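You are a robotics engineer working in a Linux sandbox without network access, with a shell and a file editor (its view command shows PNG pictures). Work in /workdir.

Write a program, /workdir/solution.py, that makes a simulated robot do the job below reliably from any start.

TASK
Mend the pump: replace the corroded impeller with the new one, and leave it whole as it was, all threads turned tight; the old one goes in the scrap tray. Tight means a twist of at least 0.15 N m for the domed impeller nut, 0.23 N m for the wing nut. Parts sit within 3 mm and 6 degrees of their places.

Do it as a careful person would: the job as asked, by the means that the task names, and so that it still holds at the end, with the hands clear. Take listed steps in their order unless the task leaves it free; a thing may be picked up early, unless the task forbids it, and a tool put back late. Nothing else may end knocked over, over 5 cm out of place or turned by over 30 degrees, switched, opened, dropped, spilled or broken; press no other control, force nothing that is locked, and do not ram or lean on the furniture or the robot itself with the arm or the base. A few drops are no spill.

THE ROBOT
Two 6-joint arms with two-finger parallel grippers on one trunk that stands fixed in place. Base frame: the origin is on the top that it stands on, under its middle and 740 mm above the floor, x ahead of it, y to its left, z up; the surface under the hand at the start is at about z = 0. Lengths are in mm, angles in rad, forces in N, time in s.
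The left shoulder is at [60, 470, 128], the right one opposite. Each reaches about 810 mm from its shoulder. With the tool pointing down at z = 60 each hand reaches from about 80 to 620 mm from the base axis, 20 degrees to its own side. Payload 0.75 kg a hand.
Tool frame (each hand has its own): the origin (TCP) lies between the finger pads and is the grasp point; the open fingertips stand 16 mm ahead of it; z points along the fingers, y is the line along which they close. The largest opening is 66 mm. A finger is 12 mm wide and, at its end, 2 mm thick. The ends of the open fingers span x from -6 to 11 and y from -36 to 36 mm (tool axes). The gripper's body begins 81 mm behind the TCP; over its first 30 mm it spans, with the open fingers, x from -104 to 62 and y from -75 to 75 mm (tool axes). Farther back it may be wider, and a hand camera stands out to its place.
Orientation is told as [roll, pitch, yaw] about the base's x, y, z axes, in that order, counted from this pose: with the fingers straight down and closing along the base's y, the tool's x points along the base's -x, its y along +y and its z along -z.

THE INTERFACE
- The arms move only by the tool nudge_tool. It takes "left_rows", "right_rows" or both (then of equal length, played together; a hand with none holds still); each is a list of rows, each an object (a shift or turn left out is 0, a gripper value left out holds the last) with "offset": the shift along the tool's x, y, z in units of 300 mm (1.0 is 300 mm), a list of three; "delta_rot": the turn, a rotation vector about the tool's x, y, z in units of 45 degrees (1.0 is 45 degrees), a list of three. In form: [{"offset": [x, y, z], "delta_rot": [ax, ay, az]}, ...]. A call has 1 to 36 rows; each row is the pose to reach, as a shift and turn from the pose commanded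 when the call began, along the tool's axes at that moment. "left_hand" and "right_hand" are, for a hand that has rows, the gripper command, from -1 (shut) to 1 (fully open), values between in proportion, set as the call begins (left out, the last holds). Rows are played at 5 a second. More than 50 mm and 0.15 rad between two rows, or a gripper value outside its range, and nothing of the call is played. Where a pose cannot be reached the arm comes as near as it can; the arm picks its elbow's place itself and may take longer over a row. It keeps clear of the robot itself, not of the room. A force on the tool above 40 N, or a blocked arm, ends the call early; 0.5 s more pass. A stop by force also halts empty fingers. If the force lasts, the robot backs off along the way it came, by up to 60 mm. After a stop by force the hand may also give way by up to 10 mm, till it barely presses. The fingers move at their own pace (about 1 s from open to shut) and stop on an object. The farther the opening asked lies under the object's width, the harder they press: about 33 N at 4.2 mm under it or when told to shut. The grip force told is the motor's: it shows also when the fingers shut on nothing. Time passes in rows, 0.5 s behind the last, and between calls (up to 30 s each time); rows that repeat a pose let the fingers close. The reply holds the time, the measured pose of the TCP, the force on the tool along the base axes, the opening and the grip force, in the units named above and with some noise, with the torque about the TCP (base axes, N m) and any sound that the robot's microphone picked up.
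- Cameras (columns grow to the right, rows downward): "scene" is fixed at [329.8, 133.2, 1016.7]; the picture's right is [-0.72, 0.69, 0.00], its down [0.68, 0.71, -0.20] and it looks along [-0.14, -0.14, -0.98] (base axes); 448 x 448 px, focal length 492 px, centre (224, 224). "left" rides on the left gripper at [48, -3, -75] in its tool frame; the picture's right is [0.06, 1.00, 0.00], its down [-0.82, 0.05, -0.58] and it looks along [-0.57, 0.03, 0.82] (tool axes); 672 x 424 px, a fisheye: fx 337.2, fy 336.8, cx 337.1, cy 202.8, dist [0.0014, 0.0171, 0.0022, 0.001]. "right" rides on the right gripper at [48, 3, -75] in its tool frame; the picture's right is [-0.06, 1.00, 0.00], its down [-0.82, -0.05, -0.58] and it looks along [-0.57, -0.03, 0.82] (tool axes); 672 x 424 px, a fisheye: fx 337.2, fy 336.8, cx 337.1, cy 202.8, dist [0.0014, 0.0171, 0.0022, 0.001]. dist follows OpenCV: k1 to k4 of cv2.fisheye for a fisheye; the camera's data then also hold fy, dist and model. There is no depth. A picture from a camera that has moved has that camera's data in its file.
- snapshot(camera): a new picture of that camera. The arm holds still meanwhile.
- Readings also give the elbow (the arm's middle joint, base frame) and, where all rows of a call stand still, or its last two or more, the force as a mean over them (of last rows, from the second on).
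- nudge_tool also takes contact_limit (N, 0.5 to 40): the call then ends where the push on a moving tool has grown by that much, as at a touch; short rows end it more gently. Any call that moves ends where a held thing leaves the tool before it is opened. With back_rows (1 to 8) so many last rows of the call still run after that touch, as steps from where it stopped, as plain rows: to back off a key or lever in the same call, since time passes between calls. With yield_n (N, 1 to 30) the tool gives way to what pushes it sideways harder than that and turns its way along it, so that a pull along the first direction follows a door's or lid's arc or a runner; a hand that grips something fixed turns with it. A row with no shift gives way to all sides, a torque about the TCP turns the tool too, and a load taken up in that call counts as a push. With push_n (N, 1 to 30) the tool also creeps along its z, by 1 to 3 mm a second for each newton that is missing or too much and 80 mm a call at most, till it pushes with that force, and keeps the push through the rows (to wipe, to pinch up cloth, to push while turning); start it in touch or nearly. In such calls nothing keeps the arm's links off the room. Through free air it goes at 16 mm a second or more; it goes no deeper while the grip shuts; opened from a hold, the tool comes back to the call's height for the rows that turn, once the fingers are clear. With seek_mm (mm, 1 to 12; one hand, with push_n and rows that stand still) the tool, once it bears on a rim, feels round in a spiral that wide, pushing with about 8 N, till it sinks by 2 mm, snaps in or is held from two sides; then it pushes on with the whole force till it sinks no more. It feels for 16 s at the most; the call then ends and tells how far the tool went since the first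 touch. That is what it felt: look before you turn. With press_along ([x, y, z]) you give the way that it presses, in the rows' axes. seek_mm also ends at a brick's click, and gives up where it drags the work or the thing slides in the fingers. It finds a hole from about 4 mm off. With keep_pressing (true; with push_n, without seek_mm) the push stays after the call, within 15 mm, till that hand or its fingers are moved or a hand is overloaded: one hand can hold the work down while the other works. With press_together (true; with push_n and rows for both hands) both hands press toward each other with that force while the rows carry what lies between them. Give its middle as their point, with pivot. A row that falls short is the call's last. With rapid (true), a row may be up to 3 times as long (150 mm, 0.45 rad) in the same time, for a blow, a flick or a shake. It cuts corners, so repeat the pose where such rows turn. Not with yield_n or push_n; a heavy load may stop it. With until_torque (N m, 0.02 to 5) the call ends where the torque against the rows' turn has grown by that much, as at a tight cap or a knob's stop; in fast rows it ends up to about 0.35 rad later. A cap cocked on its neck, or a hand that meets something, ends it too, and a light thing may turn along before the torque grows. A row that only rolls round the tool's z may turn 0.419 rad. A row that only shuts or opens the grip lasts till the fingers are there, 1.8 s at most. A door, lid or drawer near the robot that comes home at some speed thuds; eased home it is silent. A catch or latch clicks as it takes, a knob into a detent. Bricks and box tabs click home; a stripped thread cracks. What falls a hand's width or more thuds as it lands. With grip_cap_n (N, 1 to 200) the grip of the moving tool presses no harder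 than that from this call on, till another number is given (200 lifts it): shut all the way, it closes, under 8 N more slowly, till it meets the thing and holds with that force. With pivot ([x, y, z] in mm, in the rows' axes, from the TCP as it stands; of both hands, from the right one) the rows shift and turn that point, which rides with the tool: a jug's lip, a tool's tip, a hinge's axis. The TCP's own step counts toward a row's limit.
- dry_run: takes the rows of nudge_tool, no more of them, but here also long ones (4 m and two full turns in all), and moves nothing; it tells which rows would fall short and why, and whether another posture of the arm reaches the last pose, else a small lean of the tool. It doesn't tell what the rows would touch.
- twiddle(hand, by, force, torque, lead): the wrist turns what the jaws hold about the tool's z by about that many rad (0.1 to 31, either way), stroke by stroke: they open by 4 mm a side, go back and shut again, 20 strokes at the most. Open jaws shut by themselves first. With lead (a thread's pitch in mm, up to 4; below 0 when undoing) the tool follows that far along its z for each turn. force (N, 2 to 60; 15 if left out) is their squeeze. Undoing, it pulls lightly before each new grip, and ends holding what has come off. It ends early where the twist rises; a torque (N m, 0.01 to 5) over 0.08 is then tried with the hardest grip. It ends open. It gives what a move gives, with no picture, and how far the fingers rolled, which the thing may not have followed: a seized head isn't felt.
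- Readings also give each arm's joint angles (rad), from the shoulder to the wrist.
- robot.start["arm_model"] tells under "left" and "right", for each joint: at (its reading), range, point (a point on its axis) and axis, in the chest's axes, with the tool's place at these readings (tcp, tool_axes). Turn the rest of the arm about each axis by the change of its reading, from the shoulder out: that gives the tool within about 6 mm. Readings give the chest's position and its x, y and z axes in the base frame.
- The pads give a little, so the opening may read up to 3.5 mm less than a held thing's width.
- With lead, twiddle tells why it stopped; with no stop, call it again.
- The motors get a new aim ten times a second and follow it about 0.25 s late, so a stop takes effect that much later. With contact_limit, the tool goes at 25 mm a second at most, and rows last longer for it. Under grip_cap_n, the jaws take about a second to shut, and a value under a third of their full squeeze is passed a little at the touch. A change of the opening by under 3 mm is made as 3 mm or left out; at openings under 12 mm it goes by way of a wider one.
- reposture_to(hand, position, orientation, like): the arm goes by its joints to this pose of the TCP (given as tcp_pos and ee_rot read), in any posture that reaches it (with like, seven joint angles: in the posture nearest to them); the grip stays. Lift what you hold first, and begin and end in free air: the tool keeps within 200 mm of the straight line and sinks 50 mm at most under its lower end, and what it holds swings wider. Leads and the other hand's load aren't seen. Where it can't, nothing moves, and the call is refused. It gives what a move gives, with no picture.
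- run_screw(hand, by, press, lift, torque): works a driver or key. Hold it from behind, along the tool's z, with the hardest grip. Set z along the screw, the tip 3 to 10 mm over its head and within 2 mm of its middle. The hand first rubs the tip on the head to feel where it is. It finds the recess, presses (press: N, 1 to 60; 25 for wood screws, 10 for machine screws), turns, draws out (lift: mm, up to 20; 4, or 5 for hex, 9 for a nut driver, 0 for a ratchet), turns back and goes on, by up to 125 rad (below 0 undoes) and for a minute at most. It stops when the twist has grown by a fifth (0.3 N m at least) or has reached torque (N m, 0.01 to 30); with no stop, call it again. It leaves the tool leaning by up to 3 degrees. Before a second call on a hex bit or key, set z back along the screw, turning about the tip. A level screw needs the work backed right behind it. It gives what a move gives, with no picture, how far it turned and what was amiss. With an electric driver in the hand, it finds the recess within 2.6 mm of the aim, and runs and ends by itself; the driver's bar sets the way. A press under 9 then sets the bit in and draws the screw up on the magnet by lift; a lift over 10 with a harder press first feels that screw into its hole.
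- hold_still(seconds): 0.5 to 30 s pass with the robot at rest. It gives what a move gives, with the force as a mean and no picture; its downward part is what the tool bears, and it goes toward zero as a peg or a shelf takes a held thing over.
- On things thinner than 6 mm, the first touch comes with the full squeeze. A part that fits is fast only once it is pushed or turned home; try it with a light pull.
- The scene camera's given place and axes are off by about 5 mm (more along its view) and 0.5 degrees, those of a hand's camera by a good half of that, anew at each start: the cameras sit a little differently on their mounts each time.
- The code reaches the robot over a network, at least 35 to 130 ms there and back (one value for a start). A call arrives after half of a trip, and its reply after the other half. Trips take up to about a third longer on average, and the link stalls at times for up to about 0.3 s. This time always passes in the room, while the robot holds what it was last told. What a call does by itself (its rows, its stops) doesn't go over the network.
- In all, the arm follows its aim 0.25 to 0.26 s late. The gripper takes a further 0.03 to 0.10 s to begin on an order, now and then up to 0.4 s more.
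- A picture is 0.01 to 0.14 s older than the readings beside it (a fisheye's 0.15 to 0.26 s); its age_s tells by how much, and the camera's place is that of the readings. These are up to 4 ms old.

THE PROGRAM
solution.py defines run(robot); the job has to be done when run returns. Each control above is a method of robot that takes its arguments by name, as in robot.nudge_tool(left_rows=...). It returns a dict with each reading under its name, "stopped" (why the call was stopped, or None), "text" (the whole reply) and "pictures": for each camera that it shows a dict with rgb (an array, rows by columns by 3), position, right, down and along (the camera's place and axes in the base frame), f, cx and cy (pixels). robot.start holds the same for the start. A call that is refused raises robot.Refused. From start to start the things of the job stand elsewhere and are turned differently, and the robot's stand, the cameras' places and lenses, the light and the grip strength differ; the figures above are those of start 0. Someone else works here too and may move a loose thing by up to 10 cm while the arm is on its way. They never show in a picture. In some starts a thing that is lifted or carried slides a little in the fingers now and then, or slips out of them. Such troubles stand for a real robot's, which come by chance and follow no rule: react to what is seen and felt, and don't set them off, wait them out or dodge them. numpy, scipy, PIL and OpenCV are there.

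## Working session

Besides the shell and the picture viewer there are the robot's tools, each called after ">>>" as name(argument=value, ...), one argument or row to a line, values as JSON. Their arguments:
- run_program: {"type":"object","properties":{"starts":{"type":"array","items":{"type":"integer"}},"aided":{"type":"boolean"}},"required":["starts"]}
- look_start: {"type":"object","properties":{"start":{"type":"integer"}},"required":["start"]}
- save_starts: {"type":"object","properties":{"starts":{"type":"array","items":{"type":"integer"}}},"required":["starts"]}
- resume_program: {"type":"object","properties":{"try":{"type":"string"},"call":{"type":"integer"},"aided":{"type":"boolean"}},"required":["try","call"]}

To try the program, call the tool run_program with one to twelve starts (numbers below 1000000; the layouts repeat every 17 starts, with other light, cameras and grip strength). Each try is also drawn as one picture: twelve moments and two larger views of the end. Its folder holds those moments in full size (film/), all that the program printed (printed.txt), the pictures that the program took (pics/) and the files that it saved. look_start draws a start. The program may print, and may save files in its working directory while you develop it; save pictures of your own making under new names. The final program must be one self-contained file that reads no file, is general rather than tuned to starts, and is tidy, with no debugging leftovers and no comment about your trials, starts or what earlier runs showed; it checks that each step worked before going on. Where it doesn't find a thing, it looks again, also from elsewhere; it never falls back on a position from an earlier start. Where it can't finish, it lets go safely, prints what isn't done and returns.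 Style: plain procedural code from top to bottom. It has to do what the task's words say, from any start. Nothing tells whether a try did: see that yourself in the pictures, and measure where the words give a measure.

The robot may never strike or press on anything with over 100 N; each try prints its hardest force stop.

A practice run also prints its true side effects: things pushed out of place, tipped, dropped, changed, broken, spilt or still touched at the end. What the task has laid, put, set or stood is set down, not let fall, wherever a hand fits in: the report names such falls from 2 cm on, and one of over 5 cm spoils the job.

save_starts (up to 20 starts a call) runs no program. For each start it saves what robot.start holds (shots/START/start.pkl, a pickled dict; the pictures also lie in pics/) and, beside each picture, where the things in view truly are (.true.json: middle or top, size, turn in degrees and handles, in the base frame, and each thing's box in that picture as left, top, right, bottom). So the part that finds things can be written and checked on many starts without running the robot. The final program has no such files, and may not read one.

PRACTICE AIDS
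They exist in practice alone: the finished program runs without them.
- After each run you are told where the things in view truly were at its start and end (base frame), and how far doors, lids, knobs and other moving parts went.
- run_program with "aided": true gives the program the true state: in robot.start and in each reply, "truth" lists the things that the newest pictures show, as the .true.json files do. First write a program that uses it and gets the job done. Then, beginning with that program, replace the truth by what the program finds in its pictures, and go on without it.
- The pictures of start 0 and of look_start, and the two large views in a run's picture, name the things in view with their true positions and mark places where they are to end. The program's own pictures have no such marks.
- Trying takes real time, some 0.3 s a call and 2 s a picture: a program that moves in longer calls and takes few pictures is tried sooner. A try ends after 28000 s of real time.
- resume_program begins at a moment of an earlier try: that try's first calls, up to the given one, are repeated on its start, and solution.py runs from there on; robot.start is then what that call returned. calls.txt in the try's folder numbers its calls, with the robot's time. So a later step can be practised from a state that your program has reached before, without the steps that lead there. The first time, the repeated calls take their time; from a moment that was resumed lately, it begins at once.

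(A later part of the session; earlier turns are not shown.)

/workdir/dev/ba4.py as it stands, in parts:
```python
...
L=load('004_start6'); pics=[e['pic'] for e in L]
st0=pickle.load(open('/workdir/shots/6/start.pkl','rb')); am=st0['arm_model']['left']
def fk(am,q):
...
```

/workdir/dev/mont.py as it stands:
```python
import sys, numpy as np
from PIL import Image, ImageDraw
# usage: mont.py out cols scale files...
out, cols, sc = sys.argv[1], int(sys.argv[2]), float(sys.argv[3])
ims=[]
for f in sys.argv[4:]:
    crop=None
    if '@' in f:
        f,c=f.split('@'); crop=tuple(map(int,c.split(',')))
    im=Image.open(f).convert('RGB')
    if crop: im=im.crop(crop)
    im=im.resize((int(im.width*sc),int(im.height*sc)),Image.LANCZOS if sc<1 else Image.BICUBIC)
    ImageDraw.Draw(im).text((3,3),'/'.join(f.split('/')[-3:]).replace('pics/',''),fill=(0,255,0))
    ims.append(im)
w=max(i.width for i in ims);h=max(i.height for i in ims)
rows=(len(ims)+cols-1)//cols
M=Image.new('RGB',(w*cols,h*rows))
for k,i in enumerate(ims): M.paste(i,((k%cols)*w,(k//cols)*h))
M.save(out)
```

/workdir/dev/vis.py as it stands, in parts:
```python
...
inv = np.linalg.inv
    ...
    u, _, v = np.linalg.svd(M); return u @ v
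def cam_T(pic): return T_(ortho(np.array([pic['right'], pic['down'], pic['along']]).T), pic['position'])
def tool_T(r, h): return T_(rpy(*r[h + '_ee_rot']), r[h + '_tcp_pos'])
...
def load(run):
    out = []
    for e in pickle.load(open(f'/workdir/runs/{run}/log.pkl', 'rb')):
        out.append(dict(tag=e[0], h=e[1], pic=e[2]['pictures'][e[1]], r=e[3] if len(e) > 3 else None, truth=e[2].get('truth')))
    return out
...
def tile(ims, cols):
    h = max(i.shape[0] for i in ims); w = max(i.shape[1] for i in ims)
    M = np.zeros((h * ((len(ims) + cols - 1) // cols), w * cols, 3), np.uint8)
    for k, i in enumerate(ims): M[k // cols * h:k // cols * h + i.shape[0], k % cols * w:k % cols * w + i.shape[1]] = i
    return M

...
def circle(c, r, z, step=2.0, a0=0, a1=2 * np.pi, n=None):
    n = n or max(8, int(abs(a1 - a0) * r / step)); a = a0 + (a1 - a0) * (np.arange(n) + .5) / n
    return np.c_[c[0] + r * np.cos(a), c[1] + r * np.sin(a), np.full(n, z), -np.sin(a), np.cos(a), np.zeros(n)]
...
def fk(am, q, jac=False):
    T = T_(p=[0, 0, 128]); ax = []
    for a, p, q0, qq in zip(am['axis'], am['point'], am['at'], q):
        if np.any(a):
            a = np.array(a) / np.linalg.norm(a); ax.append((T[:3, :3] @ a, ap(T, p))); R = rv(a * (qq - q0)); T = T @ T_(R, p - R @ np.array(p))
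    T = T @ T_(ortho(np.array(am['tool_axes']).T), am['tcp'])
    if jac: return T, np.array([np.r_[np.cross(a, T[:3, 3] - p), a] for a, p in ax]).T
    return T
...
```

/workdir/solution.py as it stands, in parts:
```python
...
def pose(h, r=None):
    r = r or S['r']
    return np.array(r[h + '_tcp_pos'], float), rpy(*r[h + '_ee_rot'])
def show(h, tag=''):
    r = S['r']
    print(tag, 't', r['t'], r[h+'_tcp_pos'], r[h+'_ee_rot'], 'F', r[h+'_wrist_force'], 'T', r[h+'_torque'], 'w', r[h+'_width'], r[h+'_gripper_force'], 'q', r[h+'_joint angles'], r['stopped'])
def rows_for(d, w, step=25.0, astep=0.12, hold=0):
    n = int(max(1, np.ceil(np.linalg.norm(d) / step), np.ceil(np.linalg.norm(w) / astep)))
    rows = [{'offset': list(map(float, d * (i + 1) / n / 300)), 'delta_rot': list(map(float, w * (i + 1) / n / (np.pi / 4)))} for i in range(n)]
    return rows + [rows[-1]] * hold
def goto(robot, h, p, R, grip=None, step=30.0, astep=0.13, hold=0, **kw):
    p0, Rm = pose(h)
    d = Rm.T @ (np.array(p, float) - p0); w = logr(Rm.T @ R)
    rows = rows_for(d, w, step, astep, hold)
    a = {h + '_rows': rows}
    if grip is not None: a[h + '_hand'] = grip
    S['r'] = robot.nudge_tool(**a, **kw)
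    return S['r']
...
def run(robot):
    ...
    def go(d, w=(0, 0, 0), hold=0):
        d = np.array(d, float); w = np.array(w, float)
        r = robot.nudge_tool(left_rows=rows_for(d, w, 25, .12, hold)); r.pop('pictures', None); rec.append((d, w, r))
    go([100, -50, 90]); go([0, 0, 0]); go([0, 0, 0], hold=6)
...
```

```bash
cd /workdir
cat > dev/core.py <<'E'
"""Mend the pump: swap the corroded impeller for the new one and close the pump again."""
from types import SimpleNamespace

import cv2
import numpy as np
from numpy.linalg import inv, norm
from scipy.spatial import ConvexHull
from scipy.spatial.transform import Rotation

PI = np.pi
HANDS = ('left', 'right')
DOWN = np.diag([-1.0, 1.0, -1.0])
JOINTS = [0, 1, 3, 4, 5, 6]
FRICTION = np.array([5.5, 11.5, 10.5, 3.5, 2.0, 5.0]) * 1e-3
S = SimpleNamespace()


class Failed(Exception):
    """A step that could not be done."""


# ---------------------------------------------------------------- poses

def rot(v):
    return cv2.Rodrigues(np.array(v, float))[0]


def rotvec(R):
    return Rotation.from_matrix(R).as_rotvec()


def frame(p=(0, 0, 0), R=np.eye(3)):
    T = np.eye(4)
    T[:3, :3], T[:3, 3] = R, p
    return T


def upright(p, yaw=0.0):
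    return frame(p, rot([0, 0, yaw]))


def downward(p, yaw=0.0):
    return frame(p, rot([0, 0, yaw]) @ DOWN)


def apply(T, P):
    return np.asarray(P, float) @ T[:3, :3].T + T[:3, 3]


def squared(M):
    u, _, v = np.linalg.svd(M)
    return u @ v


def twist(x, c=np.zeros(3)):
    """Shift x[:3] and turn x[3:] about the point c."""
    R = rot(x[3:])
    return frame(c - R @ c + x[:3], R)


def untwist(T, c=np.zeros(3)):
    return np.r_[apply(T, c) - c, rotvec(T[:3, :3])]


def wrap(a, period=2 * PI):
    return (a + period / 2) % period - period / 2


def heading(T):
    """Yaw of a frame, upright or downward, taken from its y axis."""
    return np.arctan2(-T[0, 1], T[1, 1])


def lean(T):
    return np.arccos(np.clip(T[2, 2], -1, 1))


def raised(T, dz):
    return frame([0, 0, dz]) @ T


# ---------------------------------------------------------------- shapes
# An outline is an array of points with their tangents; a solid is a set of bounding planes.

def arc(c, r, z, n, a0=0.0, a1=2 * PI):
    a = a0 + (a1 - a0) * (np.arange(n) + 0.5) / n
    return np.c_[c[0] + r * np.cos(a), c[1] + r * np.sin(a), np.full(n, z), -np.sin(a), np.cos(a), np.zeros(n)]


def line(a, b, n):
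    a, b = np.array(a, float), np.array(b, float)
    return np.c_[a + np.outer((np.arange(n) + 0.5) / n, b - a), np.tile((b - a) / norm(b - a), (n, 1))]


def loop(xy, z, n):
    return np.vstack([line([*xy[i - 1], z], [*xy[i], z], n) for i in range(len(xy))])


def corners(x0, x1, y0, y1):
    return np.array([[x0, y0], [x1, y0], [x1, y1], [x0, y1]], float)


def lozenge(z, big=43.2, small=11.2):
    b = np.arccos((big - small) / STUD)
    c, s = np.cos(b), np.sin(b)
    half = np.vstack([arc((STUD, 0), small, z, 10, -b, b), line([STUD + small * c, small * s, z], [big * c, big * s, z], 20),
                      arc((0, 0), big, z, 22, b, PI - b), line([-big * c, big * s, z], [-STUD - small * c, small * s, z], 20)])
    return np.vstack([half, half * [-1, -1, 1, -1, -1, 1]])


def solid(P, grow=-0.5):
    planes = np.unique(np.round(ConvexHull(np.array(P, float)).equations, 4), axis=0)
    planes[:, 3] -= grow
    return planes


def prism(xy, z0, z1, grow=-0.5):
    return solid([[p[0], p[1], z] for p in xy for z in (z0, z1)], grow)


def drum(c, r, z0, z1, grow=-0.5):
    return prism(arc(c, r, 0, 20), z0, z1, grow)


def moved_edges(T, M):
    return np.c_[apply(T, M[:, :3]), M[:, 3:] @ T[:3, :3].T]


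def moved_solids(T, solids):
    back = inv(T)
    return [planes @ back for planes in solids]


def hidden(P, eye, solids):
    """Which of the points P a solid hides from the eye."""
    out = np.zeros(len(P), bool)
    for planes in solids:
        a, b = P @ planes[:, :3].T + planes[:, 3], eye @ planes[:, :3].T + planes[:, 3]
        t = a / np.where(a == b, 1e-9, a - b)
        enter = np.where((a > 0) & (b <= 0), t, 0).max(1)
        leave = np.where((a <= 0) & (b > 0), t, 1).min(1)
        out |= (enter < leave) & ~((a > 0) & (b > 0)).any(1)
    return out


def shape(edges, solids=(), posts=(), middle=(0, 0, 0)):
    """A thing's outline, what of it blocks the view, and its round posts (x, y, radius, foot, top)."""
    return SimpleNamespace(edges=np.vstack(edges), solids=list(solids), posts=list(posts), middle=np.array(middle, float))


def joined(*placed):
    """Several shapes, each with its pose, as one."""
    return shape([moved_edges(T, s.edges) for s, T in placed],
                 [p for s, T in placed for p in moved_solids(T, s.solids)],
                 [(*apply(T, [x, y, 0])[:2], r, z0 + T[2, 3], z1 + T[2, 3]) for s, T in placed for x, y, r, z0, z1 in s.posts],
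                 apply(placed[0][1], placed[0][0].middle))


def finger_edges(width):
    out = []
    for s in (-1, 1):
        y = s * width / 2
        out += [line([8.3, y, 16.3], [-1.25, y, 16.3], 14)[1:-1], line([-1.25, y, 16.3], [-19.67, y + s * 5.12, -35], 30),
                line([8.5, y + s * 2.03, 16.3], [15.77, y + s * 17.99, -20], 24)]
    return shape(out)


def finger_solids(width, grow=1.0):
    front = [(8.5, 0, 16.3), (-1.3, 0, 16.3), (8.5, 2, 16.3), (-1.3, 2, 16.3), (-24, 6, -47), (-24, 29, -47), (21, 29, -47), (21, 6, -47)]
    root = [(x, d, z) for x, z in ((-24, -47), (21, -47), (30, -55), (30, -81), (-24, -81)) for d in (6, 33)]
    return [solid([(x, s * (width / 2 + d), z) for x, d, z in part], grow) for s in (-1, 1) for part in (front, root)]


# ---------------------------------------------------------------- pictures

def project(pic, P):
    """Pixels of points given in the camera's axes."""
    P = np.atleast_2d(P)
    if pic.dist is None:
        return P[:, :2] / np.maximum(P[:, 2:], 1e-3) * pic.f + pic.centre
    r = np.hypot(P[:, 0], P[:, 1]) + 1e-9
    a = np.arctan2(r, P[:, 2])
    return P[:, :2] * (a * np.polyval(pic.dist, a * a) / r)[:, None] * pic.f + pic.centre


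def sight(pic, uv):
    """Unit rays of pixels, in the camera's axes."""
    m = (np.atleast_2d(uv) - pic.centre) / pic.f
    if pic.dist is None:
        return np.c_[m, np.ones(len(m))] / np.sqrt(1 + (m * m).sum(1))[:, None]
    a = r = norm(m, axis=1) + 1e-9
    for _ in range(8):
        a = r / np.polyval(pic.dist, a * a)
    return np.c_[m * (np.sin(a) / r)[:, None], np.cos(a)]


def on_level(pic, uv, z):
    """Where the rays of pixels meet the height z."""
    d = sight(pic, uv) @ pic.pose[:3, :3].T
    return pic.pose[:3, 3] + d * ((z - pic.pose[2, 3]) / np.minimum(d[:, 2], -1e-3))[:, None]


def in_picture(pic, uv, margin=3):
    return ((uv > margin) & (uv < np.array(pic.rgb.shape[1::-1]) - 1 - margin)).all(1)


def picture(raw, hand=None):
    pic = SimpleNamespace(rgb=np.asarray(raw['rgb']), hand=hand, centre=np.array([raw['cx'], raw['cy']]), blocks=[], grain=None)
    pic.f = np.array([raw['f'], raw.get('fy', raw['f'])])
    pic.dist = np.r_[np.array(raw['dist'])[::-1], 1.0] if 'dist' in raw else None
    pic.pose = pic.told = frame(raw['position'], squared(np.array([raw['right'], raw['down'], raw['along']]).T))
    pic.tones = cv2.GaussianBlur(16 * np.sqrt(pic.rgb.astype(np.float32) + 4), (0, 0), 0.7)
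    if hand:
        pic.q, pic.width = joints(hand), S.now[hand + '_width']
        place_camera(pic)
    return pic


def place_camera(pic):
    """Give a hand's picture its camera pose by the present calibration."""
    pic.pose = camera_pose(pic, S.x)
    pic.mount = mount(pic.hand, S.x)
    pic.tool = pic.pose @ inv(pic.mount)
    pic.blocks = moved_solids(inv(pic.mount), finger_solids(pic.width))


def snapshot(camera):
    raw = S.robot.snapshot(camera=camera)['pictures'][camera]
    return picture(raw, camera if camera in HANDS else None)


def in_view(pic, T, thing):
    """The outline of a thing at T (in the camera's axes) that this picture can show."""
    eye = inv(T)[:3, 3]
    parts = [thing.edges]
    for x, y, r, z0, z1 in thing.posts:
        d = eye[:2] - [x, y]
        if norm(d) > 1.3 * r:
            for a in np.arctan2(d[1], d[0]) + np.array([-1, 1]) * np.arccos(r / norm(d)):
                p = [x + r * np.cos(a), y + r * np.sin(a)]
                parts.append(line([*p, z0], [*p, z1], max(2, int((z1 - z0) / 1.5))))
    M = np.vstack(parts)
    uv, _, stretch = drawn(pic, T, M)
    M = M[in_picture(pic, uv) & (stretch * norm(M[:, :3] - eye, axis=1) > 0.25 * pic.f[0])]
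    return M[~hidden(M[:, :3], eye, thing.solids + moved_solids(inv(T), pic.blocks))]


def drawn(pic, T, M):
    """Pixels, normals and pixels per millimetre of an outline."""
    P = apply(T, M[:, :3])
    uv = project(pic, P)
    t = (project(pic, P + 0.1 * M[:, 3:] @ T[:3, :3].T) - uv) * 10
    stretch = norm(t, axis=1) + 1e-9
    return uv, np.c_[-t[:, 1], t[:, 0]] / stretch[:, None], stretch


def nearest_edges(pic, uv, n, sigma):
    """Distance along each normal to the likeliest edge, and a weight for it."""
    reach = int(2.5 * sigma + 2)
    s = np.arange(-reach, reach + 0.1, 0.5)
    cut = 0
    for side in (-1.5, 0, 1.5):
        q = (uv[:, None] + s[None, :, None] * n[:, None] + side * (n[:, ::-1] * [1, -1])[:, None]).astype(np.float32)
        cut = cut + cv2.remap(pic.tones, q[..., 0], q[..., 1], cv2.INTER_LINEAR, borderMode=cv2.BORDER_REPLICATE) / 3
    s, m = s[2:-2], norm(cut[:, 4:] - cut[:, :-4], axis=2) / 2
    mid = m[:, 1:-1]
    merit = np.where((mid >= m[:, :-2]) & (mid > m[:, 2:]) & (mid > 2.5), np.sqrt(mid) * np.exp(-0.5 * (s[1:-1] / sigma) ** 2), 0)
    i, j = np.arange(len(uv)), merit.argmax(1) + 1
    a, b, c = m[i, j - 1], m[i, j], m[i, j + 1]
    weight = np.where(merit.max(1) > 0, np.minimum(b / 12, 1), 0)
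    return np.where(weight > 0, s[j] + 0.25 * (a - c) / np.minimum(a - 2 * b + c, -1e-6), 0), weight


def refine(pic, T, thing, spread, sigmas=(3, 2, 1.5, 1, 1, 1), about=None):
    """Fit the pose T (in the camera's axes) of a thing to the picture's edges; spread is its doubt about the pose `about`."""
    c = thing.middle
    prior = inv(np.diag(np.square(spread)) if np.ndim(spread) == 1 else spread)
    back = inv(T if about is None else about)
    steps = np.diag([1e-2] * 3 + [1e-4] * 3)
    for sigma in sigmas:
        M = in_view(pic, T, thing)
        if len(M) < 12:
            return SimpleNamespace(T=T, score=0.0, count=0, info=np.zeros((6, 6)), edges=M)
        uv, n, _ = drawn(pic, T, M)
        off, weight = nearest_edges(pic, uv, n, sigma)
        J = np.array([((project(pic, apply(T @ twist(e, c), M[:, :3])) - uv) * n).sum(1) / e.sum() for e in steps]).T
        x0, x = untwist(back @ T, c), np.zeros(6)
        for _ in range(5):
            w = 0.5 * weight / (1 + ((off - J @ x) / (0.5 * sigma)) ** 2) / sigma ** 2
            info = J.T @ (J * w[:, None])
            x = np.linalg.solve(info + prior, J.T @ (w * off) - prior @ x0)
        T = T @ twist(x, c)
    score = np.mean(np.sqrt(weight) * np.exp(-0.5 * ((off - J @ x) / 0.7) ** 2))
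    return SimpleNamespace(T=T, score=score, count=len(M), info=info, edges=M)


def best_shifts(pic, T, thing, reach, keep=1):
    """Slide a thing's outline over the picture: the best matches, each as (merit, pose)."""
    if pic.grain is None:
        gx, gy = (cv2.Sobel(pic.tones, cv2.CV_32F, *d) / 8 for d in ((1, 0), (0, 1)))
        a, b, c = (gx * gx).sum(2), (gx * gy).sum(2), (gy * gy).sum(2)
        pic.grain = cv2.GaussianBlur(np.dstack([a - c, 2 * b]) / (a + c + 30)[..., None], (0, 0), 1.2)
    M = in_view(pic, T, thing)
    if len(M) < 12:
        return []
    uv, n, _ = drawn(pic, T, M[::1 + len(M) // 200])
    grain = cv2.copyMakeBorder(pic.grain, reach, reach, reach, reach, cv2.BORDER_CONSTANT)
    size = 2 * reach + 1
    merit = np.zeros((size, size), np.float32)
    for (u, v), (a, b) in zip(np.round(uv).astype(int), n):
        merit += grain[v:v + size, u:u + size] @ np.float32([a * a - b * b, 2 * a * b]) / len(uv)
    out, middle = [], apply(T, thing.middle)
    for _ in range(keep):
        v, u = np.unravel_index(merit.argmax(), merit.shape)
        ray = sight(pic, project(pic, middle) + [u - reach, v - reach])[0]
        out.append((merit[v, u], frame(ray * norm(middle) - middle) @ T))
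        merit[max(v - 4, 0):v + 5, max(u - 4, 0):u + 5] = -1
    return out


def search(pic, guesses, thing, reach, spread, tries=4):
    """The best fit of a thing near any of the guessed poses (in the camera's axes)."""
    found = sorted((m for T in guesses for m in best_shifts(pic, T, thing, reach, 2)), key=lambda m: -m[0])
    fits = [refine(pic, T, thing, spread, (4, 3, 2, 1.5, 1, 1, 1)) for _, T in found[:tries]]
    return max(fits, key=lambda f: f.score, default=SimpleNamespace(T=guesses[0], score=0.0, count=0))


# ---------------------------------------------------------------- the arms
# S.x holds, for each arm, six joint offsets, two sags and six errors of the camera's mount; then the pump's x, y and yaw.

def forward(hand, q):
    """The tool's pose at these joint angles, and its Jacobian."""
    arm = S.arms[hand]
    T, axes = S.chest, []
    for axis, point, turn in zip(arm.axes, arm.points, q - arm.at):
        axes.append((T[:3, :3] @ axis, apply(T, point)))
        T = T @ twist(np.r_[0, 0, 0, axis * turn], point)
    T = T @ arm.tool
    a, p = np.array(axes).transpose(1, 0, 2)
    return T, np.hstack([np.cross(a, T[:3, 3] - p), a]).T


def joints(hand):
    return np.array(S.now[hand + '_joint angles'])[JOINTS]


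def read_pose(hand):
    return frame(S.now[hand + '_tcp_pos'], Rotation.from_euler('xyz', S.now[hand + '_ee_rot']).as_matrix() @ DOWN)


def true_pose(hand, q, x):
    """The tool's pose and Jacobian at these readings, with the joints' offsets and sag."""
    own = x[14 * HANDS.index(hand):]
    q = q + own[:6]
    lever = forward(hand, q)[1][2, 1:3] / 400
    return forward(hand, q + np.r_[0, own[6:8] * lever, 0, 0, 0])


def mount(hand, x):
    return twist(x[14 * HANDS.index(hand) + 8:][:6], S.arms[hand].mount[:3, 3]) @ S.arms[hand].mount


def camera_pose(pic, x):
    read = pic.told @ inv(S.arms[pic.hand].mount)
    return true_pose(pic.hand, pic.q, x)[0] @ inv(forward(pic.hand, pic.q)[0]) @ read @ mount(pic.hand, x)


def tool(hand):
    q = joints(hand)
    return true_pose(hand, q, S.x)[0] @ inv(forward(hand, q)[0]) @ read_pose(hand)


def pump_pose(x=None):
    x = S.x if x is None else x
    return upright([x[28], x[29], 0], x[30])


def foresee(expect, c):
    """How the pose expect(x) changes with the calibration, as twists about c."""
    T = expect(S.x)
    back = inv(T)
    steps = np.diag(np.where(np.diag(S.P) > 0.1, 1e-2, 1e-4))
    return T, np.array([untwist(back @ expect(S.x + e), c) / e.sum() for e in steps]).T


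def learn(expect, fit, c, slack):
    """Take a fitted pose into the calibration (an iterated Kalman step)."""
    noise = inv(fit.info + np.diag([1e-3] * 3 + [1.0] * 3)) + np.diag(np.square(slack))
    before = S.x
    for _ in range(2):
        T, H = foresee(expect, c)
        gain = S.P @ H.T @ inv(H @ S.P @ H.T + noise)
        S.x = before + gain @ (untwist(inv(T) @ fit.T, c) + H @ (S.x - before))
    S.P = S.P - gain @ H @ S.P


def solve_arm(hand, goal, q):
    """The readings at which the tool truly stands at the goal, going on from q; None if out of reach."""
    for _ in range(25):
        T, J = true_pose(hand, q, S.x)
        miss = np.r_[goal[:3, 3] - T[:3, 3], rotvec(goal[:3, :3] @ T[:3, :3].T)]
        if norm(miss[:3]) < 0.02 and norm(miss[3:]) < 1e-4:
            limits = S.arms[hand].limits
            return q if ((q > limits[:, 0] + 0.04) & (q < limits[:, 1] - 0.04)).all() and q[2] > 0.2 else None
        step = np.linalg.lstsq(J, miss, rcond=None)[0]
        q = q + step * min(1, 0.4 / np.abs(step).max())
    return None


def call(control, **arguments):
    reply = getattr(S.robot, control)(**arguments)
    S.now.update(reply)
    return reply


def as_row(T):
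    return {'offset': (T[:3, 3] / 300).tolist(), 'delta_rot': (rotvec(T[:3, :3]) / (PI / 4)).tolist()}


def play(hand, path, opening=None, **options):
    """Lead the joints through a path, each commanded ahead by its friction."""
    arm = S.arms[hand]
    q = joints(hand)
    ahead = arm.ahead
    start = q + ahead
    back, rows, last = inv(forward(hand, start)[0]), [], q
    for point in path:
        going = np.abs(point - last) > 0.0008
        ahead = np.where(going, np.sign(point - last) * FRICTION, ahead)
        last = np.where(going, point, last)
        rows.append(as_row(back @ forward(hand, last + ahead)[0]))
    if opening is not None:
        options[hand + '_hand'] = float(np.clip(opening / 33 - 1, -1, 1))
    reply = call('nudge_tool', **{hand + '_rows': rows}, **options)
    arm.ahead = ahead * 0 if reply['stopped'] else np.clip(last + ahead - joints(hand), -FRICTION, FRICTION)
    return reply


def route(hand, goal, step, start=None, q=None):
    """Joint angles along the straight way to the goal, rolling whichever way the wrist allows; None if there is none."""
    start = tool(hand) if start is None else start
    q = joints(hand) if q is None else q
    D = start[:3, :3].T @ goal[:3, :3]
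    roll = np.arctan2(D[1, 0] - D[0, 1], D[0, 0] + D[1, 1])
    tip = rotvec(D @ rot([0, 0, -roll]))
    shift = goal[:3, 3] - start[:3, 3]
    for roll in (roll, roll - np.copysign(2 * PI, roll)):
        n = int(max(norm(shift) / step, np.hypot(norm(tip), roll) / 0.11)) + 1
        path = [q]
        for s in np.arange(1, n + 1) / n:
            between = frame(start[:3, 3] + s * shift, start[:3, :3] @ rot(s * tip) @ rot([0, 0, s * roll]))
            path.append(solve_arm(hand, between, path[-1]))
            if path[-1] is None:
                break
        else:
            return path[1:]
    return None


def move(hand, goal, within=None, step=30.0, opening=None, **options):
    """Go straight to the goal; with `within`, correct until the tool is that near."""
    for attempt in range(6):
        path = route(hand, goal, step)
        if path is None:
            raise Failed(f'the {hand} arm cannot reach {goal[:3, 3].round()}')
        for i in range(0, len(path), 25):
            reply = play(hand, path[i:i + 25], opening, **options)
            if reply['stopped']:
                return reply
        miss = untwist(inv(goal) @ tool(hand))
        if within is None or norm(miss[:3]) + 40 * norm(miss[3:]) < within + 0.25:
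            break
    return reply


def grip(hand, opening, **options):
    reply = call('nudge_tool', **{hand + '_rows': [{}], hand + '_hand': float(np.clip(opening / 33 - 1, -1, 1))}, **options)
    return reply[hand + '_width']


def wake(robot):
    S.robot, S.now, S.arms = robot, dict(robot.start), {}
    S.chest = frame(np.round(S.now['chest position']), squared(np.array(S.now['chest axes']).T))
    for hand in HANDS:
        model = S.now['arm_model'][hand]
        axes, points, at, limits = (np.array(model[k], float)[JOINTS] for k in ('axis', 'point', 'at', 'range'))
        S.arms[hand] = SimpleNamespace(axes=axes / norm(axes, axis=1)[:, None], points=points, at=at, limits=limits, ahead=np.zeros(6),
                                       tool=frame(model['tcp'], squared(np.array(model['tool_axes']).T)),
                                       mount=inv(read_pose(hand)) @ picture(S.now['pictures'][hand]).told)
    S.x = np.zeros(31)
    S.P = np.diag(np.square(2 * [0.015, 0.015, 0.02, 0.04, 0.04, 0.05, 0.01, 0.01, 2.5, 2.5, 2.5, 0.005, 0.005, 0.005] + [30, 30, 0.2]))


def calibrate_mount(pic):
    """Find how the camera sits on the hand from the outline of the open fingers."""
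    fingers = finger_edges(pic.width)
    pic.blocks = []
    fit = search(pic, [frame([0, 0, dz]) @ inv(pic.mount) for dz in (-4, 0, 4)], fingers, 22, [3, 3, 3, 0.006, 0.006, 0.006])
    if fit.score > 0.6:
        learn(lambda x: inv(mount(pic.hand, x)), fit, fingers.middle, [0.1, 0.1, 0.1, 0.002, 0.002, 0.002])
    place_camera(pic)
    return fit


# ---------------------------------------------------------------- the parts
# The pump's frame: origin on the bench under the shaft, x along the studs, y toward the outlet.

STUD = 58.0
O = (0, 0)
BOLTS = [(a * 55, b * 50.2) for a in (-1, 1) for b in (-1, 1)]
MOTOR = shape([loop(corners(-66.5, 66.5, -61.7, 61.7), z, 24) for z in (0, 6)] + [lozenge(85)[::2]]
              + [loop(arc(c, 6.8, 0, 6, -PI / 6, 11 * PI / 6)[:, :2], 12.2, 2) for c in BOLTS],
              [prism(corners(-66.5, 66.5, -61.7, 61.7), -5, 6, -0.3), drum(O, 44, 6, 85), prism(lozenge(0)[::4], 85, 96),
               prism(corners(-19, 19, -61, -40), 28, 72)], middle=(0, 0, 125))
CASING = shape([lozenge(28.7), arc(O, 17.6, 56.5, 50), arc(O, 13.9, 56.5, 44), loop(corners(-3.1, 3.1, -43.6, -30), 29.8, 4)],
               [prism(lozenge(0)[::4], 0, 6), prism(lozenge(0)[::4], 25.5, 28.7), drum(O, 42, 0, 28.7), drum(O, 17.6, 28, 56.5),
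                prism(corners(-10, 10, 40, 66), 5, 25), drum((STUD, 0), 9, 0, 31), drum((-STUD, 0), 9, 0, 31)],
               [(0, 0, 17.6, 31, 55)], (0, 0, 40))
WING_HUB = shape([arc(O, 8.4, 10.4, 24)], [drum(O, 8.5, 0, 10.4), prism(corners(-17, 17, -2, 2), 4, 22)], middle=(0, 0, 10))
E
cat > dev/dbg.py <<'E'


# ---------------------------------------------------------------- debugging (never in the final program)
import pickle, copy
np.set_printoptions(precision=2, suppress=True, linewidth=170)
LOG = []
_snapshot = snapshot
def snapshot(camera):
    pic = _snapshot(camera)
    rec = {k: v for k, v in vars(pic).items() if k not in ('tones', 'grain', 'rgb')}
    rec['jpg'] = cv2.imencode('.png', pic.rgb)[1]
    rec['x'] = S.x.copy(); rec['t'] = S.now['t']; rec['tag'] = getattr(S, 'tag', '')
    pic.n = len(LOG)
    if not LOG: pickle.dump((S.arms, S.chest), open('arms.pkl', 'wb'))
    LOG.append(1); pickle.dump(rec, open('pics.pkl', 'ab'))
    return pic
def show(h, tag=''):
    r = S.now; T = tool(h)
    print(f"[{tag}] t {r['t']} p {T[:3,3]} tilt {np.degrees(T[:2,2])} yaw {np.degrees(heading(T)):.1f} q6 {joints(h)[5]:.2f} F {r[h+'_wrist_force']} T {r[h+'_torque']} w {r[h+'_width']} g {r[h+'_gripper_force']} stop {r['stopped']}")
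def extra(reply):
    known = ('t:', 'left_', 'right_', 'chest', 'left joints', 'right joints')
    print('   >>', ' | '.join(l for l in reply['text'].split('\n') if not l.startswith(known)))
def truth(name=None, cam='scene'):
    r = S.robot.snapshot(camera=cam)
    return [(t['name'], t.get('centre'), t['yaw'], t.get('tilt')) for t in r.get('truth', []) if name is None or name in t['name']]
def overlay(pic, fit, name):
    im = cv2.resize(np.ascontiguousarray(pic.rgb[:, :, ::-1]), None, fx=2, fy=2, interpolation=cv2.INTER_CUBIC)
    if fit.count:
        for u, v in project(pic, apply(fit.T, fit.edges[:, :3])): cv2.circle(im, (int(round(2 * u + .5)), int(round(2 * v + .5))), 0, (0, 255, 0), -1)
    cv2.imwrite(f'ov_{getattr(pic, "n", 0):03d}_{name}.jpg', im, [1, 92])
def save_state(name):
    pickle.dump({k: v for k, v in vars(S).items() if k not in ('robot', 'now')}, open(name, 'wb'))
def load_state(robot, path):
    vars(S).update(pickle.load(open(path, 'rb'))); S.robot = robot; S.now = dict(robot.start)
def see_pump(pic, thing, wide=False):
    expect = lambda x: inv(camera_pose(pic, x)) @ pump_pose(x)
    T, H = foresee(expect, thing.middle)
    slack = np.array([0.5, 0.5, 0.4, 0.003, 0.003, 0.003])
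    spread = H @ S.P @ H.T + np.diag(np.square(2 * slack))
    if wide:
        fit = search(pic, [T @ twist(np.array([0, 0, dz, 0, 0, a]), thing.middle) for dz in (-7, 7) for a in (-.09, -.03, .03, .09)], thing, 60, [8, 8, 8, .05, .05, .05], 6)
    else:
        fit = search(pic, [T], thing, 10, spread, 2)
    print('pump fit', round(fit.score, 2), fit.count, untwist(inv(T) @ fit.T, thing.middle) * [1, 1, 1, 57, 57, 57])
    overlay(pic, fit, 'pump')
    if fit.score > .45:
        learn(expect, fit, thing.middle, slack); place_camera(pic)
    return pic.pose @ fit.T
E
cat > dev/x1.py <<'E'
def run(robot):
    wake(robot)
    t = [t for t in robot.start['truth'] if t['name'].startswith('domed')][0]
    S.x[28:31] = t['centre'][0], t['centre'][1], np.radians(t['yaw'])
    h = 'left'
    P = pump_pose()
    whole = joined((MOTOR, frame()), (CASING, frame([0, 0, 96])), (WING_HUB, frame([58, 0, 127])), (WING_HUB, frame([-58, 0, 127])))
    move('right', downward([250, -300, 300]))
    c = P[:3, 3]
    for k, yaw in enumerate((0, -1.57, -3.0)):
        move(h, downward(c + [0, 0, 215 if k else 240], yaw) @ frame([15, 0, 0]))
        pic = snapshot(h)
        if k == 0:
            f = calibrate_mount(pic); print('fingers', f.score, S.x[8:14]); overlay(pic, f, 'fing')
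        see_pump(pic, whole, k == 0)
        print(np.degrees(S.x[:8]), S.x[8:14], S.x[28:])
    P = pump_pose(); nut = apply(P, [-58, 0, 0])
    move(h, downward(nut + [0, 0, 175], -1.57), within=.5, opening=30); show(h, 'above')
    P = see_pump(snapshot(h), whole); nut = apply(P, [-58, 0, 0])
    move(h, downward(nut + [0, 0, 145], -1.57), within=.4, step=8); show(h, 'down')
    see_pump(snapshot(h), whole)
    grip(h, 0); show(h, 'grip')
    snapshot(h)
    save_state('state.pkl')
    for by in (-1.5, -3, -6):
        r = call('twiddle', hand=h, by=by, force=30, lead=-1.25); show(h, 'tw'); extra(r)
        snapshot(h); print(truth('wing'))
E
cat dev/core.py dev/dbg.py dev/x1.py > solution.py
```

```text
(no output)
```

>>> run_program(
  starts=[6],
  aided=true,
)

```text
start 6: the program ran to its end; ended at 101 s after 32 calls; force stops 0; side effects: none; picture: runs/006_start6/film.png
truly, at the start (base frame, mm): new impeller middle [174.0, -48.0, 10.0], turned 167.0 degrees; blue pump casing middle [172.0, 70.0, 125.0], turned -90.0 degrees; domed impeller nut middle [160.0, 70.0, 136.0], turned -90.0 degrees; wing nut middle [160.0, 128.0, 138.0], turned -90.0 degrees; wing nut middle [160.0, 12.0, 138.0], turned -90.0 degrees; scrap top [111.0, -201.0, 4.0], turned -68.0 degrees; pump leaflet middle [416.0, 44.0, 133.0], turned -89.0 degrees; twenty tooth gear middle [400.0, 350.0, 10.0], turned -82.0 degrees; scrap tray middle [111.0, -201.0, 16.0], turned -68.0 degrees
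truly, at the end (base frame, mm): new impeller middle [174.0, -48.0, 10.0], turned 167.0 degrees; blue pump casing middle [172.0, 70.0, 125.0], turned -90.0 degrees; domed impeller nut middle [160.0, 70.0, 136.0], turned -90.0 degrees; wing nut middle [160.0, 128.0, 140.0], turned 132.0 degrees; wing nut middle [160.0, 12.0, 138.0], turned -90.0 degrees; scrap top [111.0, -201.0, 4.0], turned -68.0 degrees; pump leaflet middle [416.0, 44.0, 133.0], turned -89.0 degrees; scrap tray middle [111.0, -201.0, 16.0], turned -68.0 degrees; twenty tooth gear middle [400.0, 350.0, 10.0], turned -82.0 degrees
fingers 0.9707571864574398 [ 2.32 -1.17 -2.21 -0.    0.    0.  ]
pump fit 0.64 423 [-14.37  12.77   1.4    2.17   2.47   4.1 ]
[ 0.03  0.05 -0.08  2.54 -2.02 -0.25 -0.02  0.01] [ 2.31 -1.14 -2.22 -0.    0.    0.  ] [161.43  70.14  -1.51]
pump fit 0.64 343 [ 1.11  1.67 -0.15 -0.14  0.07 -0.66]
[ 0.02 -0.02 -0.06  2.58 -1.98 -2.9  -0.05  0.01] [ 2.33 -1.28 -2.18 -0.    0.    0.  ] [162.11  69.26  -1.56]
pump fit 0.65 370 [ 1.12 -0.25  0.84 -0.43 -0.19 -0.38]
[ 0.    0.21 -0.53  2.4  -1.85 -3.38 -0.25  0.1 ] [ 2.2  -1.14 -2.26 -0.    0.    0.  ] [163.5   67.11  -1.57]
[above] t 20.8 p [163.89 125.45 175.43] tilt [ 0.07 -0.05] yaw -90.0 q6 -0.23 F [-0.5, 0.2, -0.9] T [0.01, -0.02, 0.02] w 29.9 g 0.1 stop None
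pump fit 0.6 342 [ 1.36  0.91  2.75 -0.19 -0.3   0.24]
[down] t 26.5 p [163.09 131.38 145.29] tilt [0.02 0.04] yaw -89.8 q6 -0.23 F [-0.9, 1.4, -1.4] T [-0.01, 0.01, 0.02] w 29.9 g 0.1 stop None
pump fit 0.56 314 [-0.02 -0.   -0.96 -0.1   0.    0.17]
[grip] t 28.1 p [162.73 130.54 145.73] tilt [0.04 0.13] yaw -89.9 q6 -0.23 F [-1.4, 2.3, 0.3] T [-0.08, -0.06, 0.04] w 15.8 g 32.5 stop None
[tw] t 42.8 p [162.83 130.13 145.83] tilt [-0.04  0.16] yaw -4.6 q6 1.26 F [-0.1, 0.0, -0.2] T [0.04, 0.03, -0.02] w 25.6 g 0.1 stop None
   >> fingers rolled: -1.501 | strokes: 3
[('wing nut', [160.0, 128.0, 138.0], -5.0, 0), ('wing nut', [160.0, 12.0, 138.0], -90.0, 0)]
[tw] t 65.8 p [162.39 130.65 144.24] tilt [0.18 0.75] yaw 46.4 q6 2.15 F [-0.4, 0.2, -0.2] T [-0.05, 0.02, -0.01] w 45.7 g 0.0 stop None
   >> fingers rolled: -3.002 | strokes: 2
[('wing nut', [160.0, 128.0, 139.0], 150.0, 0), ('wing nut', [160.0, 12.0, 138.0], -90.0, 0)]
[tw] t 100.4 p [163.89 131.64 144.27] tilt [0.44 1.1 ] yaw 28.2 q6 1.84 F [0.1, 1.5, 0.0] T [-0.05, 0.01, -0.04] w 47.2 g 0.0 stop None
   >> fingers rolled: -6.004 | strokes: 3
[('wing nut', [160.0, 128.0, 140.0], 132.0, 0), ('wing nut', [160.0, 12.0, 138.0], -90.0, 0)]
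```

```bash
cd /workdir; R=$(ls -d runs/* | tail -1); cat $R/printed.txt; ls $R $R/pics; cat $R/calls.txt | tr '\n' ';'
```

```text
fingers 0.9707571864574398 [ 2.32 -1.17 -2.21 -0.    0.    0.  ]
pump fit 0.64 423 [-14.37  12.77   1.4    2.17   2.47   4.1 ]
[ 0.03  0.05 -0.08  2.54 -2.02 -0.25 -0.02  0.01] [ 2.31 -1.14 -2.22 -0.    0.    0.  ] [161.43  70.14  -1.51]
pump fit 0.64 343 [ 1.11  1.67 -0.15 -0.14  0.07 -0.66]
[ 0.02 -0.02 -0.06  2.58 -1.98 -2.9  -0.05  0.01] [ 2.33 -1.28 -2.18 -0.    0.    0.  ] [162.11  69.26  -1.56]
pump fit 0.65 370 [ 1.12 -0.25  0.84 -0.43 -0.19 -0.38]
[ 0.    0.21 -0.53  2.4  -1.85 -3.38 -0.25  0.1 ] [ 2.2  -1.14 -2.26 -0.    0.    0.  ] [163.5   67.11  -1.57]
[above] t 20.8 p [163.89 125.45 175.43] tilt [ 0.07 -0.05] yaw -90.0 q6 -0.23 F [-0.5, 0.2, -0.9] T [0.01, -0.02, 0.02] w 29.9 g 0.1 stop None
pump fit 0.6 342 [ 1.36  0.91  2.75 -0.19 -0.3   0.24]
[down] t 26.5 p [163.09 131.38 145.29] tilt [0.02 0.04] yaw -89.8 q6 -0.23 F [-0.9, 1.4, -1.4] T [-0.01, 0.01, 0.02] w 29.9 g 0.1 stop None
pump fit 0.56 314 [-0.02 -0.   -0.96 -0.1   0.    0.17]
[grip] t 28.1 p [162.73 130.54 145.73] tilt [0.04 0.13] yaw -89.9 q6 -0.23 F [-1.4, 2.3, 0.3] T [-0.08, -0.06, 0.04] w 15.8 g 32.5 stop None
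[tw] t 42.8 p [162.83 130.13 145.83] tilt [-0.04  0.16] yaw -4.6 q6 1.26 F [-0.1, 0.0, -0.2] T [0.04, 0.03, -0.02] w 25.6 g 0.1 stop None
   >> fingers rolled: -1.501 | strokes: 3
[('wing nut', [160.0, 128.0, 138.0], -5.0, 0), ('wing nut', [160.0, 12.0, 138.0], -90.0, 0)]
[tw] t 65.8 p [162.39 130.65 144.24] tilt [0.18 0.75] yaw 46.4 q6 2.15 F [-0.4, 0.2, -0.2] T [-0.05, 0.02, -0.01] w 45.7 g 0.0 stop None
   >> fingers rolled: -3.002 | strokes: 2
[('wing nut', [160.0, 128.0, 139.0], 150.0, 0), ('wing nut', [160.0, 12.0, 138.0], -90.0, 0)]
[tw] t 100.4 p [163.89 131.64 144.27] tilt [0.44 1.1 ] yaw 28.2 q6 1.84 F [0.1, 1.5, 0.0] T [-0.05, 0.01, -0.04] w 47.2 g 0.0 stop None
   >> fingers rolled: -6.004 | strokes: 3
[('wing nut', [160.0, 128.0, 140.0], 132.0, 0), ('wing nut', [160.0, 12.0, 138.0], -90.0, 0)]
runs/006_start6:
arms.pkl
calls.txt
film
film.png
ov_000_fing.jpg
ov_000_pump.jpg
ov_001_pump.jpg
ov_002_pump.jpg
ov_003_pump.jpg
ov_004_pump.jpg
pics
pics.pkl
printed.txt
solution.py
state.pkl

runs/006_start6/pics:
000_left.json
000_left.png
000_right.json
000_right.png
000_scene.json
000_scene.png
003_left.json
003_left.png
006_left.json
006_left.png
008_left.json
008_left.png
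016_left.json
016_left.png
024_left.json
024_left.png
027_left.json
027_left.png
030_left.json
030_left.png
031_scene.json
031_scene.png
034_left.json
034_left.png
035_scene.json
035_scene.png
038_left.json
038_left.png
039_scene.json
039_scene.png
1 2.5 s nudge_tool;2 4.5 s nudge_tool;3 4.7 s snapshot;4 9.6 s nudge_tool;5 9.7 s snapshot;6 13.2 s nudge_tool;7 13.2 s snapshot;8 17.0 s nudge_tool;9 17.8 s nudge_tool;10 18.5 s nudge_tool;11 19.3 s nudge_tool;12 20.1 s nudge_tool;13 20.8 s nudge_tool;14 20.9 s snapshot;15 22.6 s nudge_tool;16 23.4 s nudge_tool;17 24.2 s nudge_tool;18 24.9 s nudge_tool;19 25.7 s nudge_tool;20 26.5 s nudge_tool;21 26.6 s snapshot;22 28.1 s nudge_tool;23 28.1 s snapshot;24 42.8 s twiddle;25 42.8 s snapshot;26 43.0 s snapshot;27 65.8 s twiddle;28 65.8 s snapshot;29 65.9 s snapshot;30 100.4 s twiddle;31 100.4 s snapshot;32 100.5 s snapshot;
```

```bash
cd /workdir; R=runs/006_start6; python3 dev/mont.py pics/a.png 2 1 $R/ov_002_pump.jpg@300,0,1100,560 $R/ov_003_pump.jpg@300,0,1100,560 $R/ov_004_pump.jpg@300,0,1100,560; python3 dev/mont.py pics/b.png 4 1.6 $R/pics/0{27,30,34,38}_left.png@220,50,460,290
```

```text
(no output)
```

View /workdir/pics/a.png

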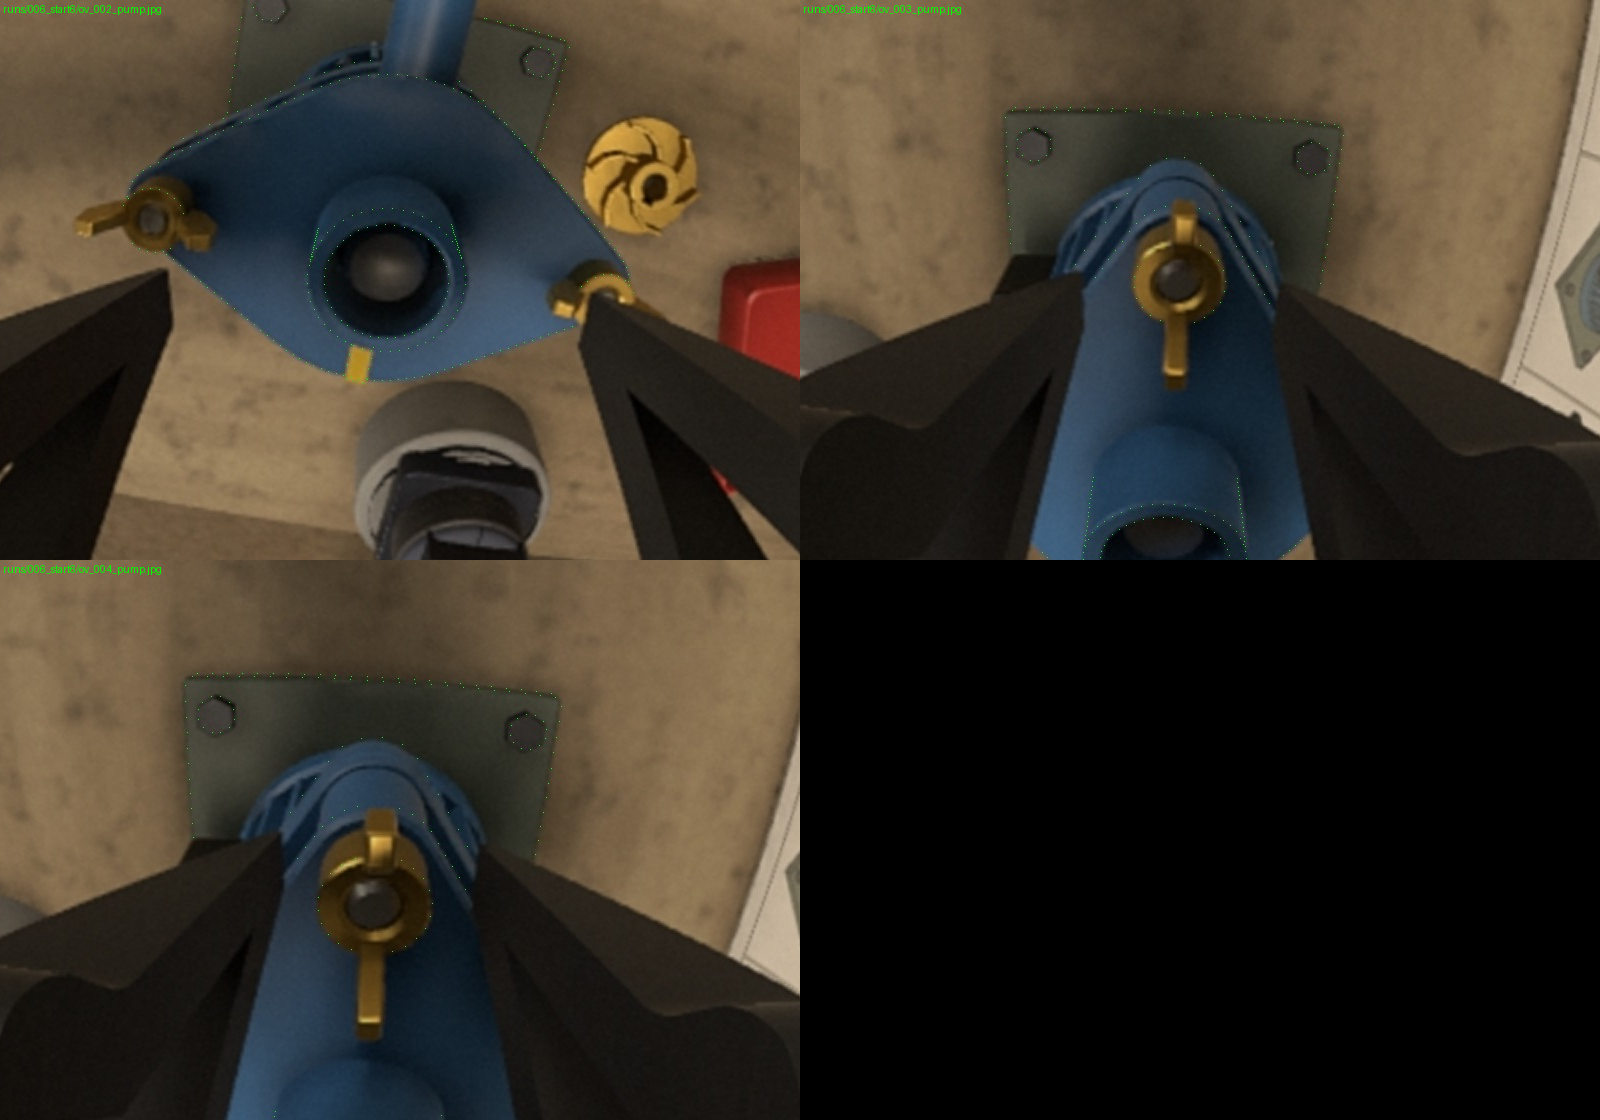

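View /workdir/pics/b.png

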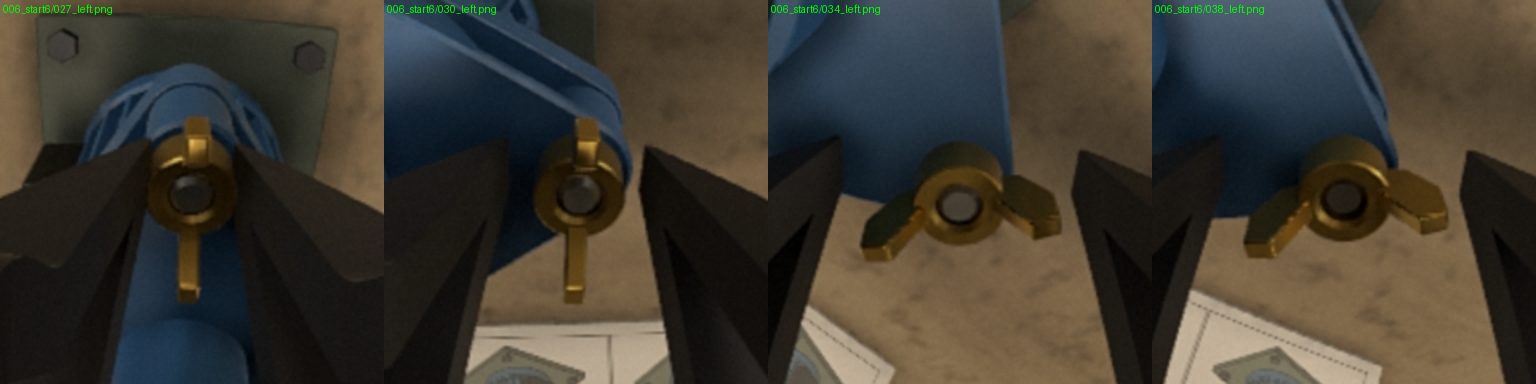

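```bash
cd /workdir && python3 - <<'E'
s=open('dev/core.py').read()
s=s.replace('''def move(hand, goal, within=None, step=30.0, opening=None, **options):''','''def move(hand, goal, within=None, step=30.0, opening=None, **options):''')
s=s.replace('''            raise Failed(f'the {hand} arm cannot reach {goal[:3, 3].round()}')
''','''            raise Failed(f'the {hand} arm cannot reach {goal[:3, 3].round()}')
        path += path[-1:] * (2 if len(path) > 1 else 1)
''')
s=s.replace('''def grip(hand''','''def roll(hand, angle, step=0.39, wait=0, opening=None, **options):
    """Turn the wrist alone; a positive angle screws in."""
    n = int(abs(angle) / step) + 1
    if opening is not None:
        options[hand + '_hand'] = float(np.clip(opening / 33 - 1, -1, 1))
    rows = [{}] * wait + [{'delta_rot': [0, 0, angle * i / n / (PI / 4)]} for i in range(1, n + 1)]
    return call('nudge_tool', **{hand + '_rows': rows}, **options)


def grip(hand''')
open('dev/core.py','w').write(s)
E
cat >> dev/dbg.py <<'E'
_play = play
def play(hand, path, opening=None, **options):
    q0 = joints(hand); a0 = S.arms[hand].ahead.copy()
    r = _play(hand, path, opening, **options)
    if getattr(S, 'verbose', 0): print('   play', len(path), 'asked', (path[-1] - q0) * 1e3, 'miss', (joints(hand) - path[-1]) * 1e3, 'ahead', a0 * 1e3)
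    return r
E
cat > dev/x2.py <<'E'
def run(robot):
    load_state(robot, '/workdir/runs/006_start6/state.pkl')
    h = 'left'
    S.now.update(robot.hold_still(seconds=.5)); show(h, 'start')
    T0 = tool(h); S.verbose = 1
    roll(h, -0.3, step=.015); show(h, 'slow')
    roll(h, -PI + .3); show(h, 'st0')
    for k in range(1, 19):
        roll(h, PI, wait=3, opening=41); show(h, 'back')
        if k == 1: move(h, raised(T0, .625 * k), within=.4)
        else: move(h, raised(T0, .625 * k))
        S.verbose = 0
        roll(h, -PI, wait=5, opening=0); show(h, f'st{k}')
        if k >= 7:
            T = tool(h); move(h, raised(T, 3)); show(h, 'pull'); dz = tool(h)[2, 3] - T[2, 3]
            snapshot(h)
            if dz > 2.2: break
            move(h, T)
    move(h, raised(tool(h), 12), step=4); show(h, 'up'); print(truth('wing'))
    snapshot(h)
    save_state('state.pkl')
E
cat dev/core.py dev/dbg.py dev/x2.py > solution.py
```

```text
(no output)
```

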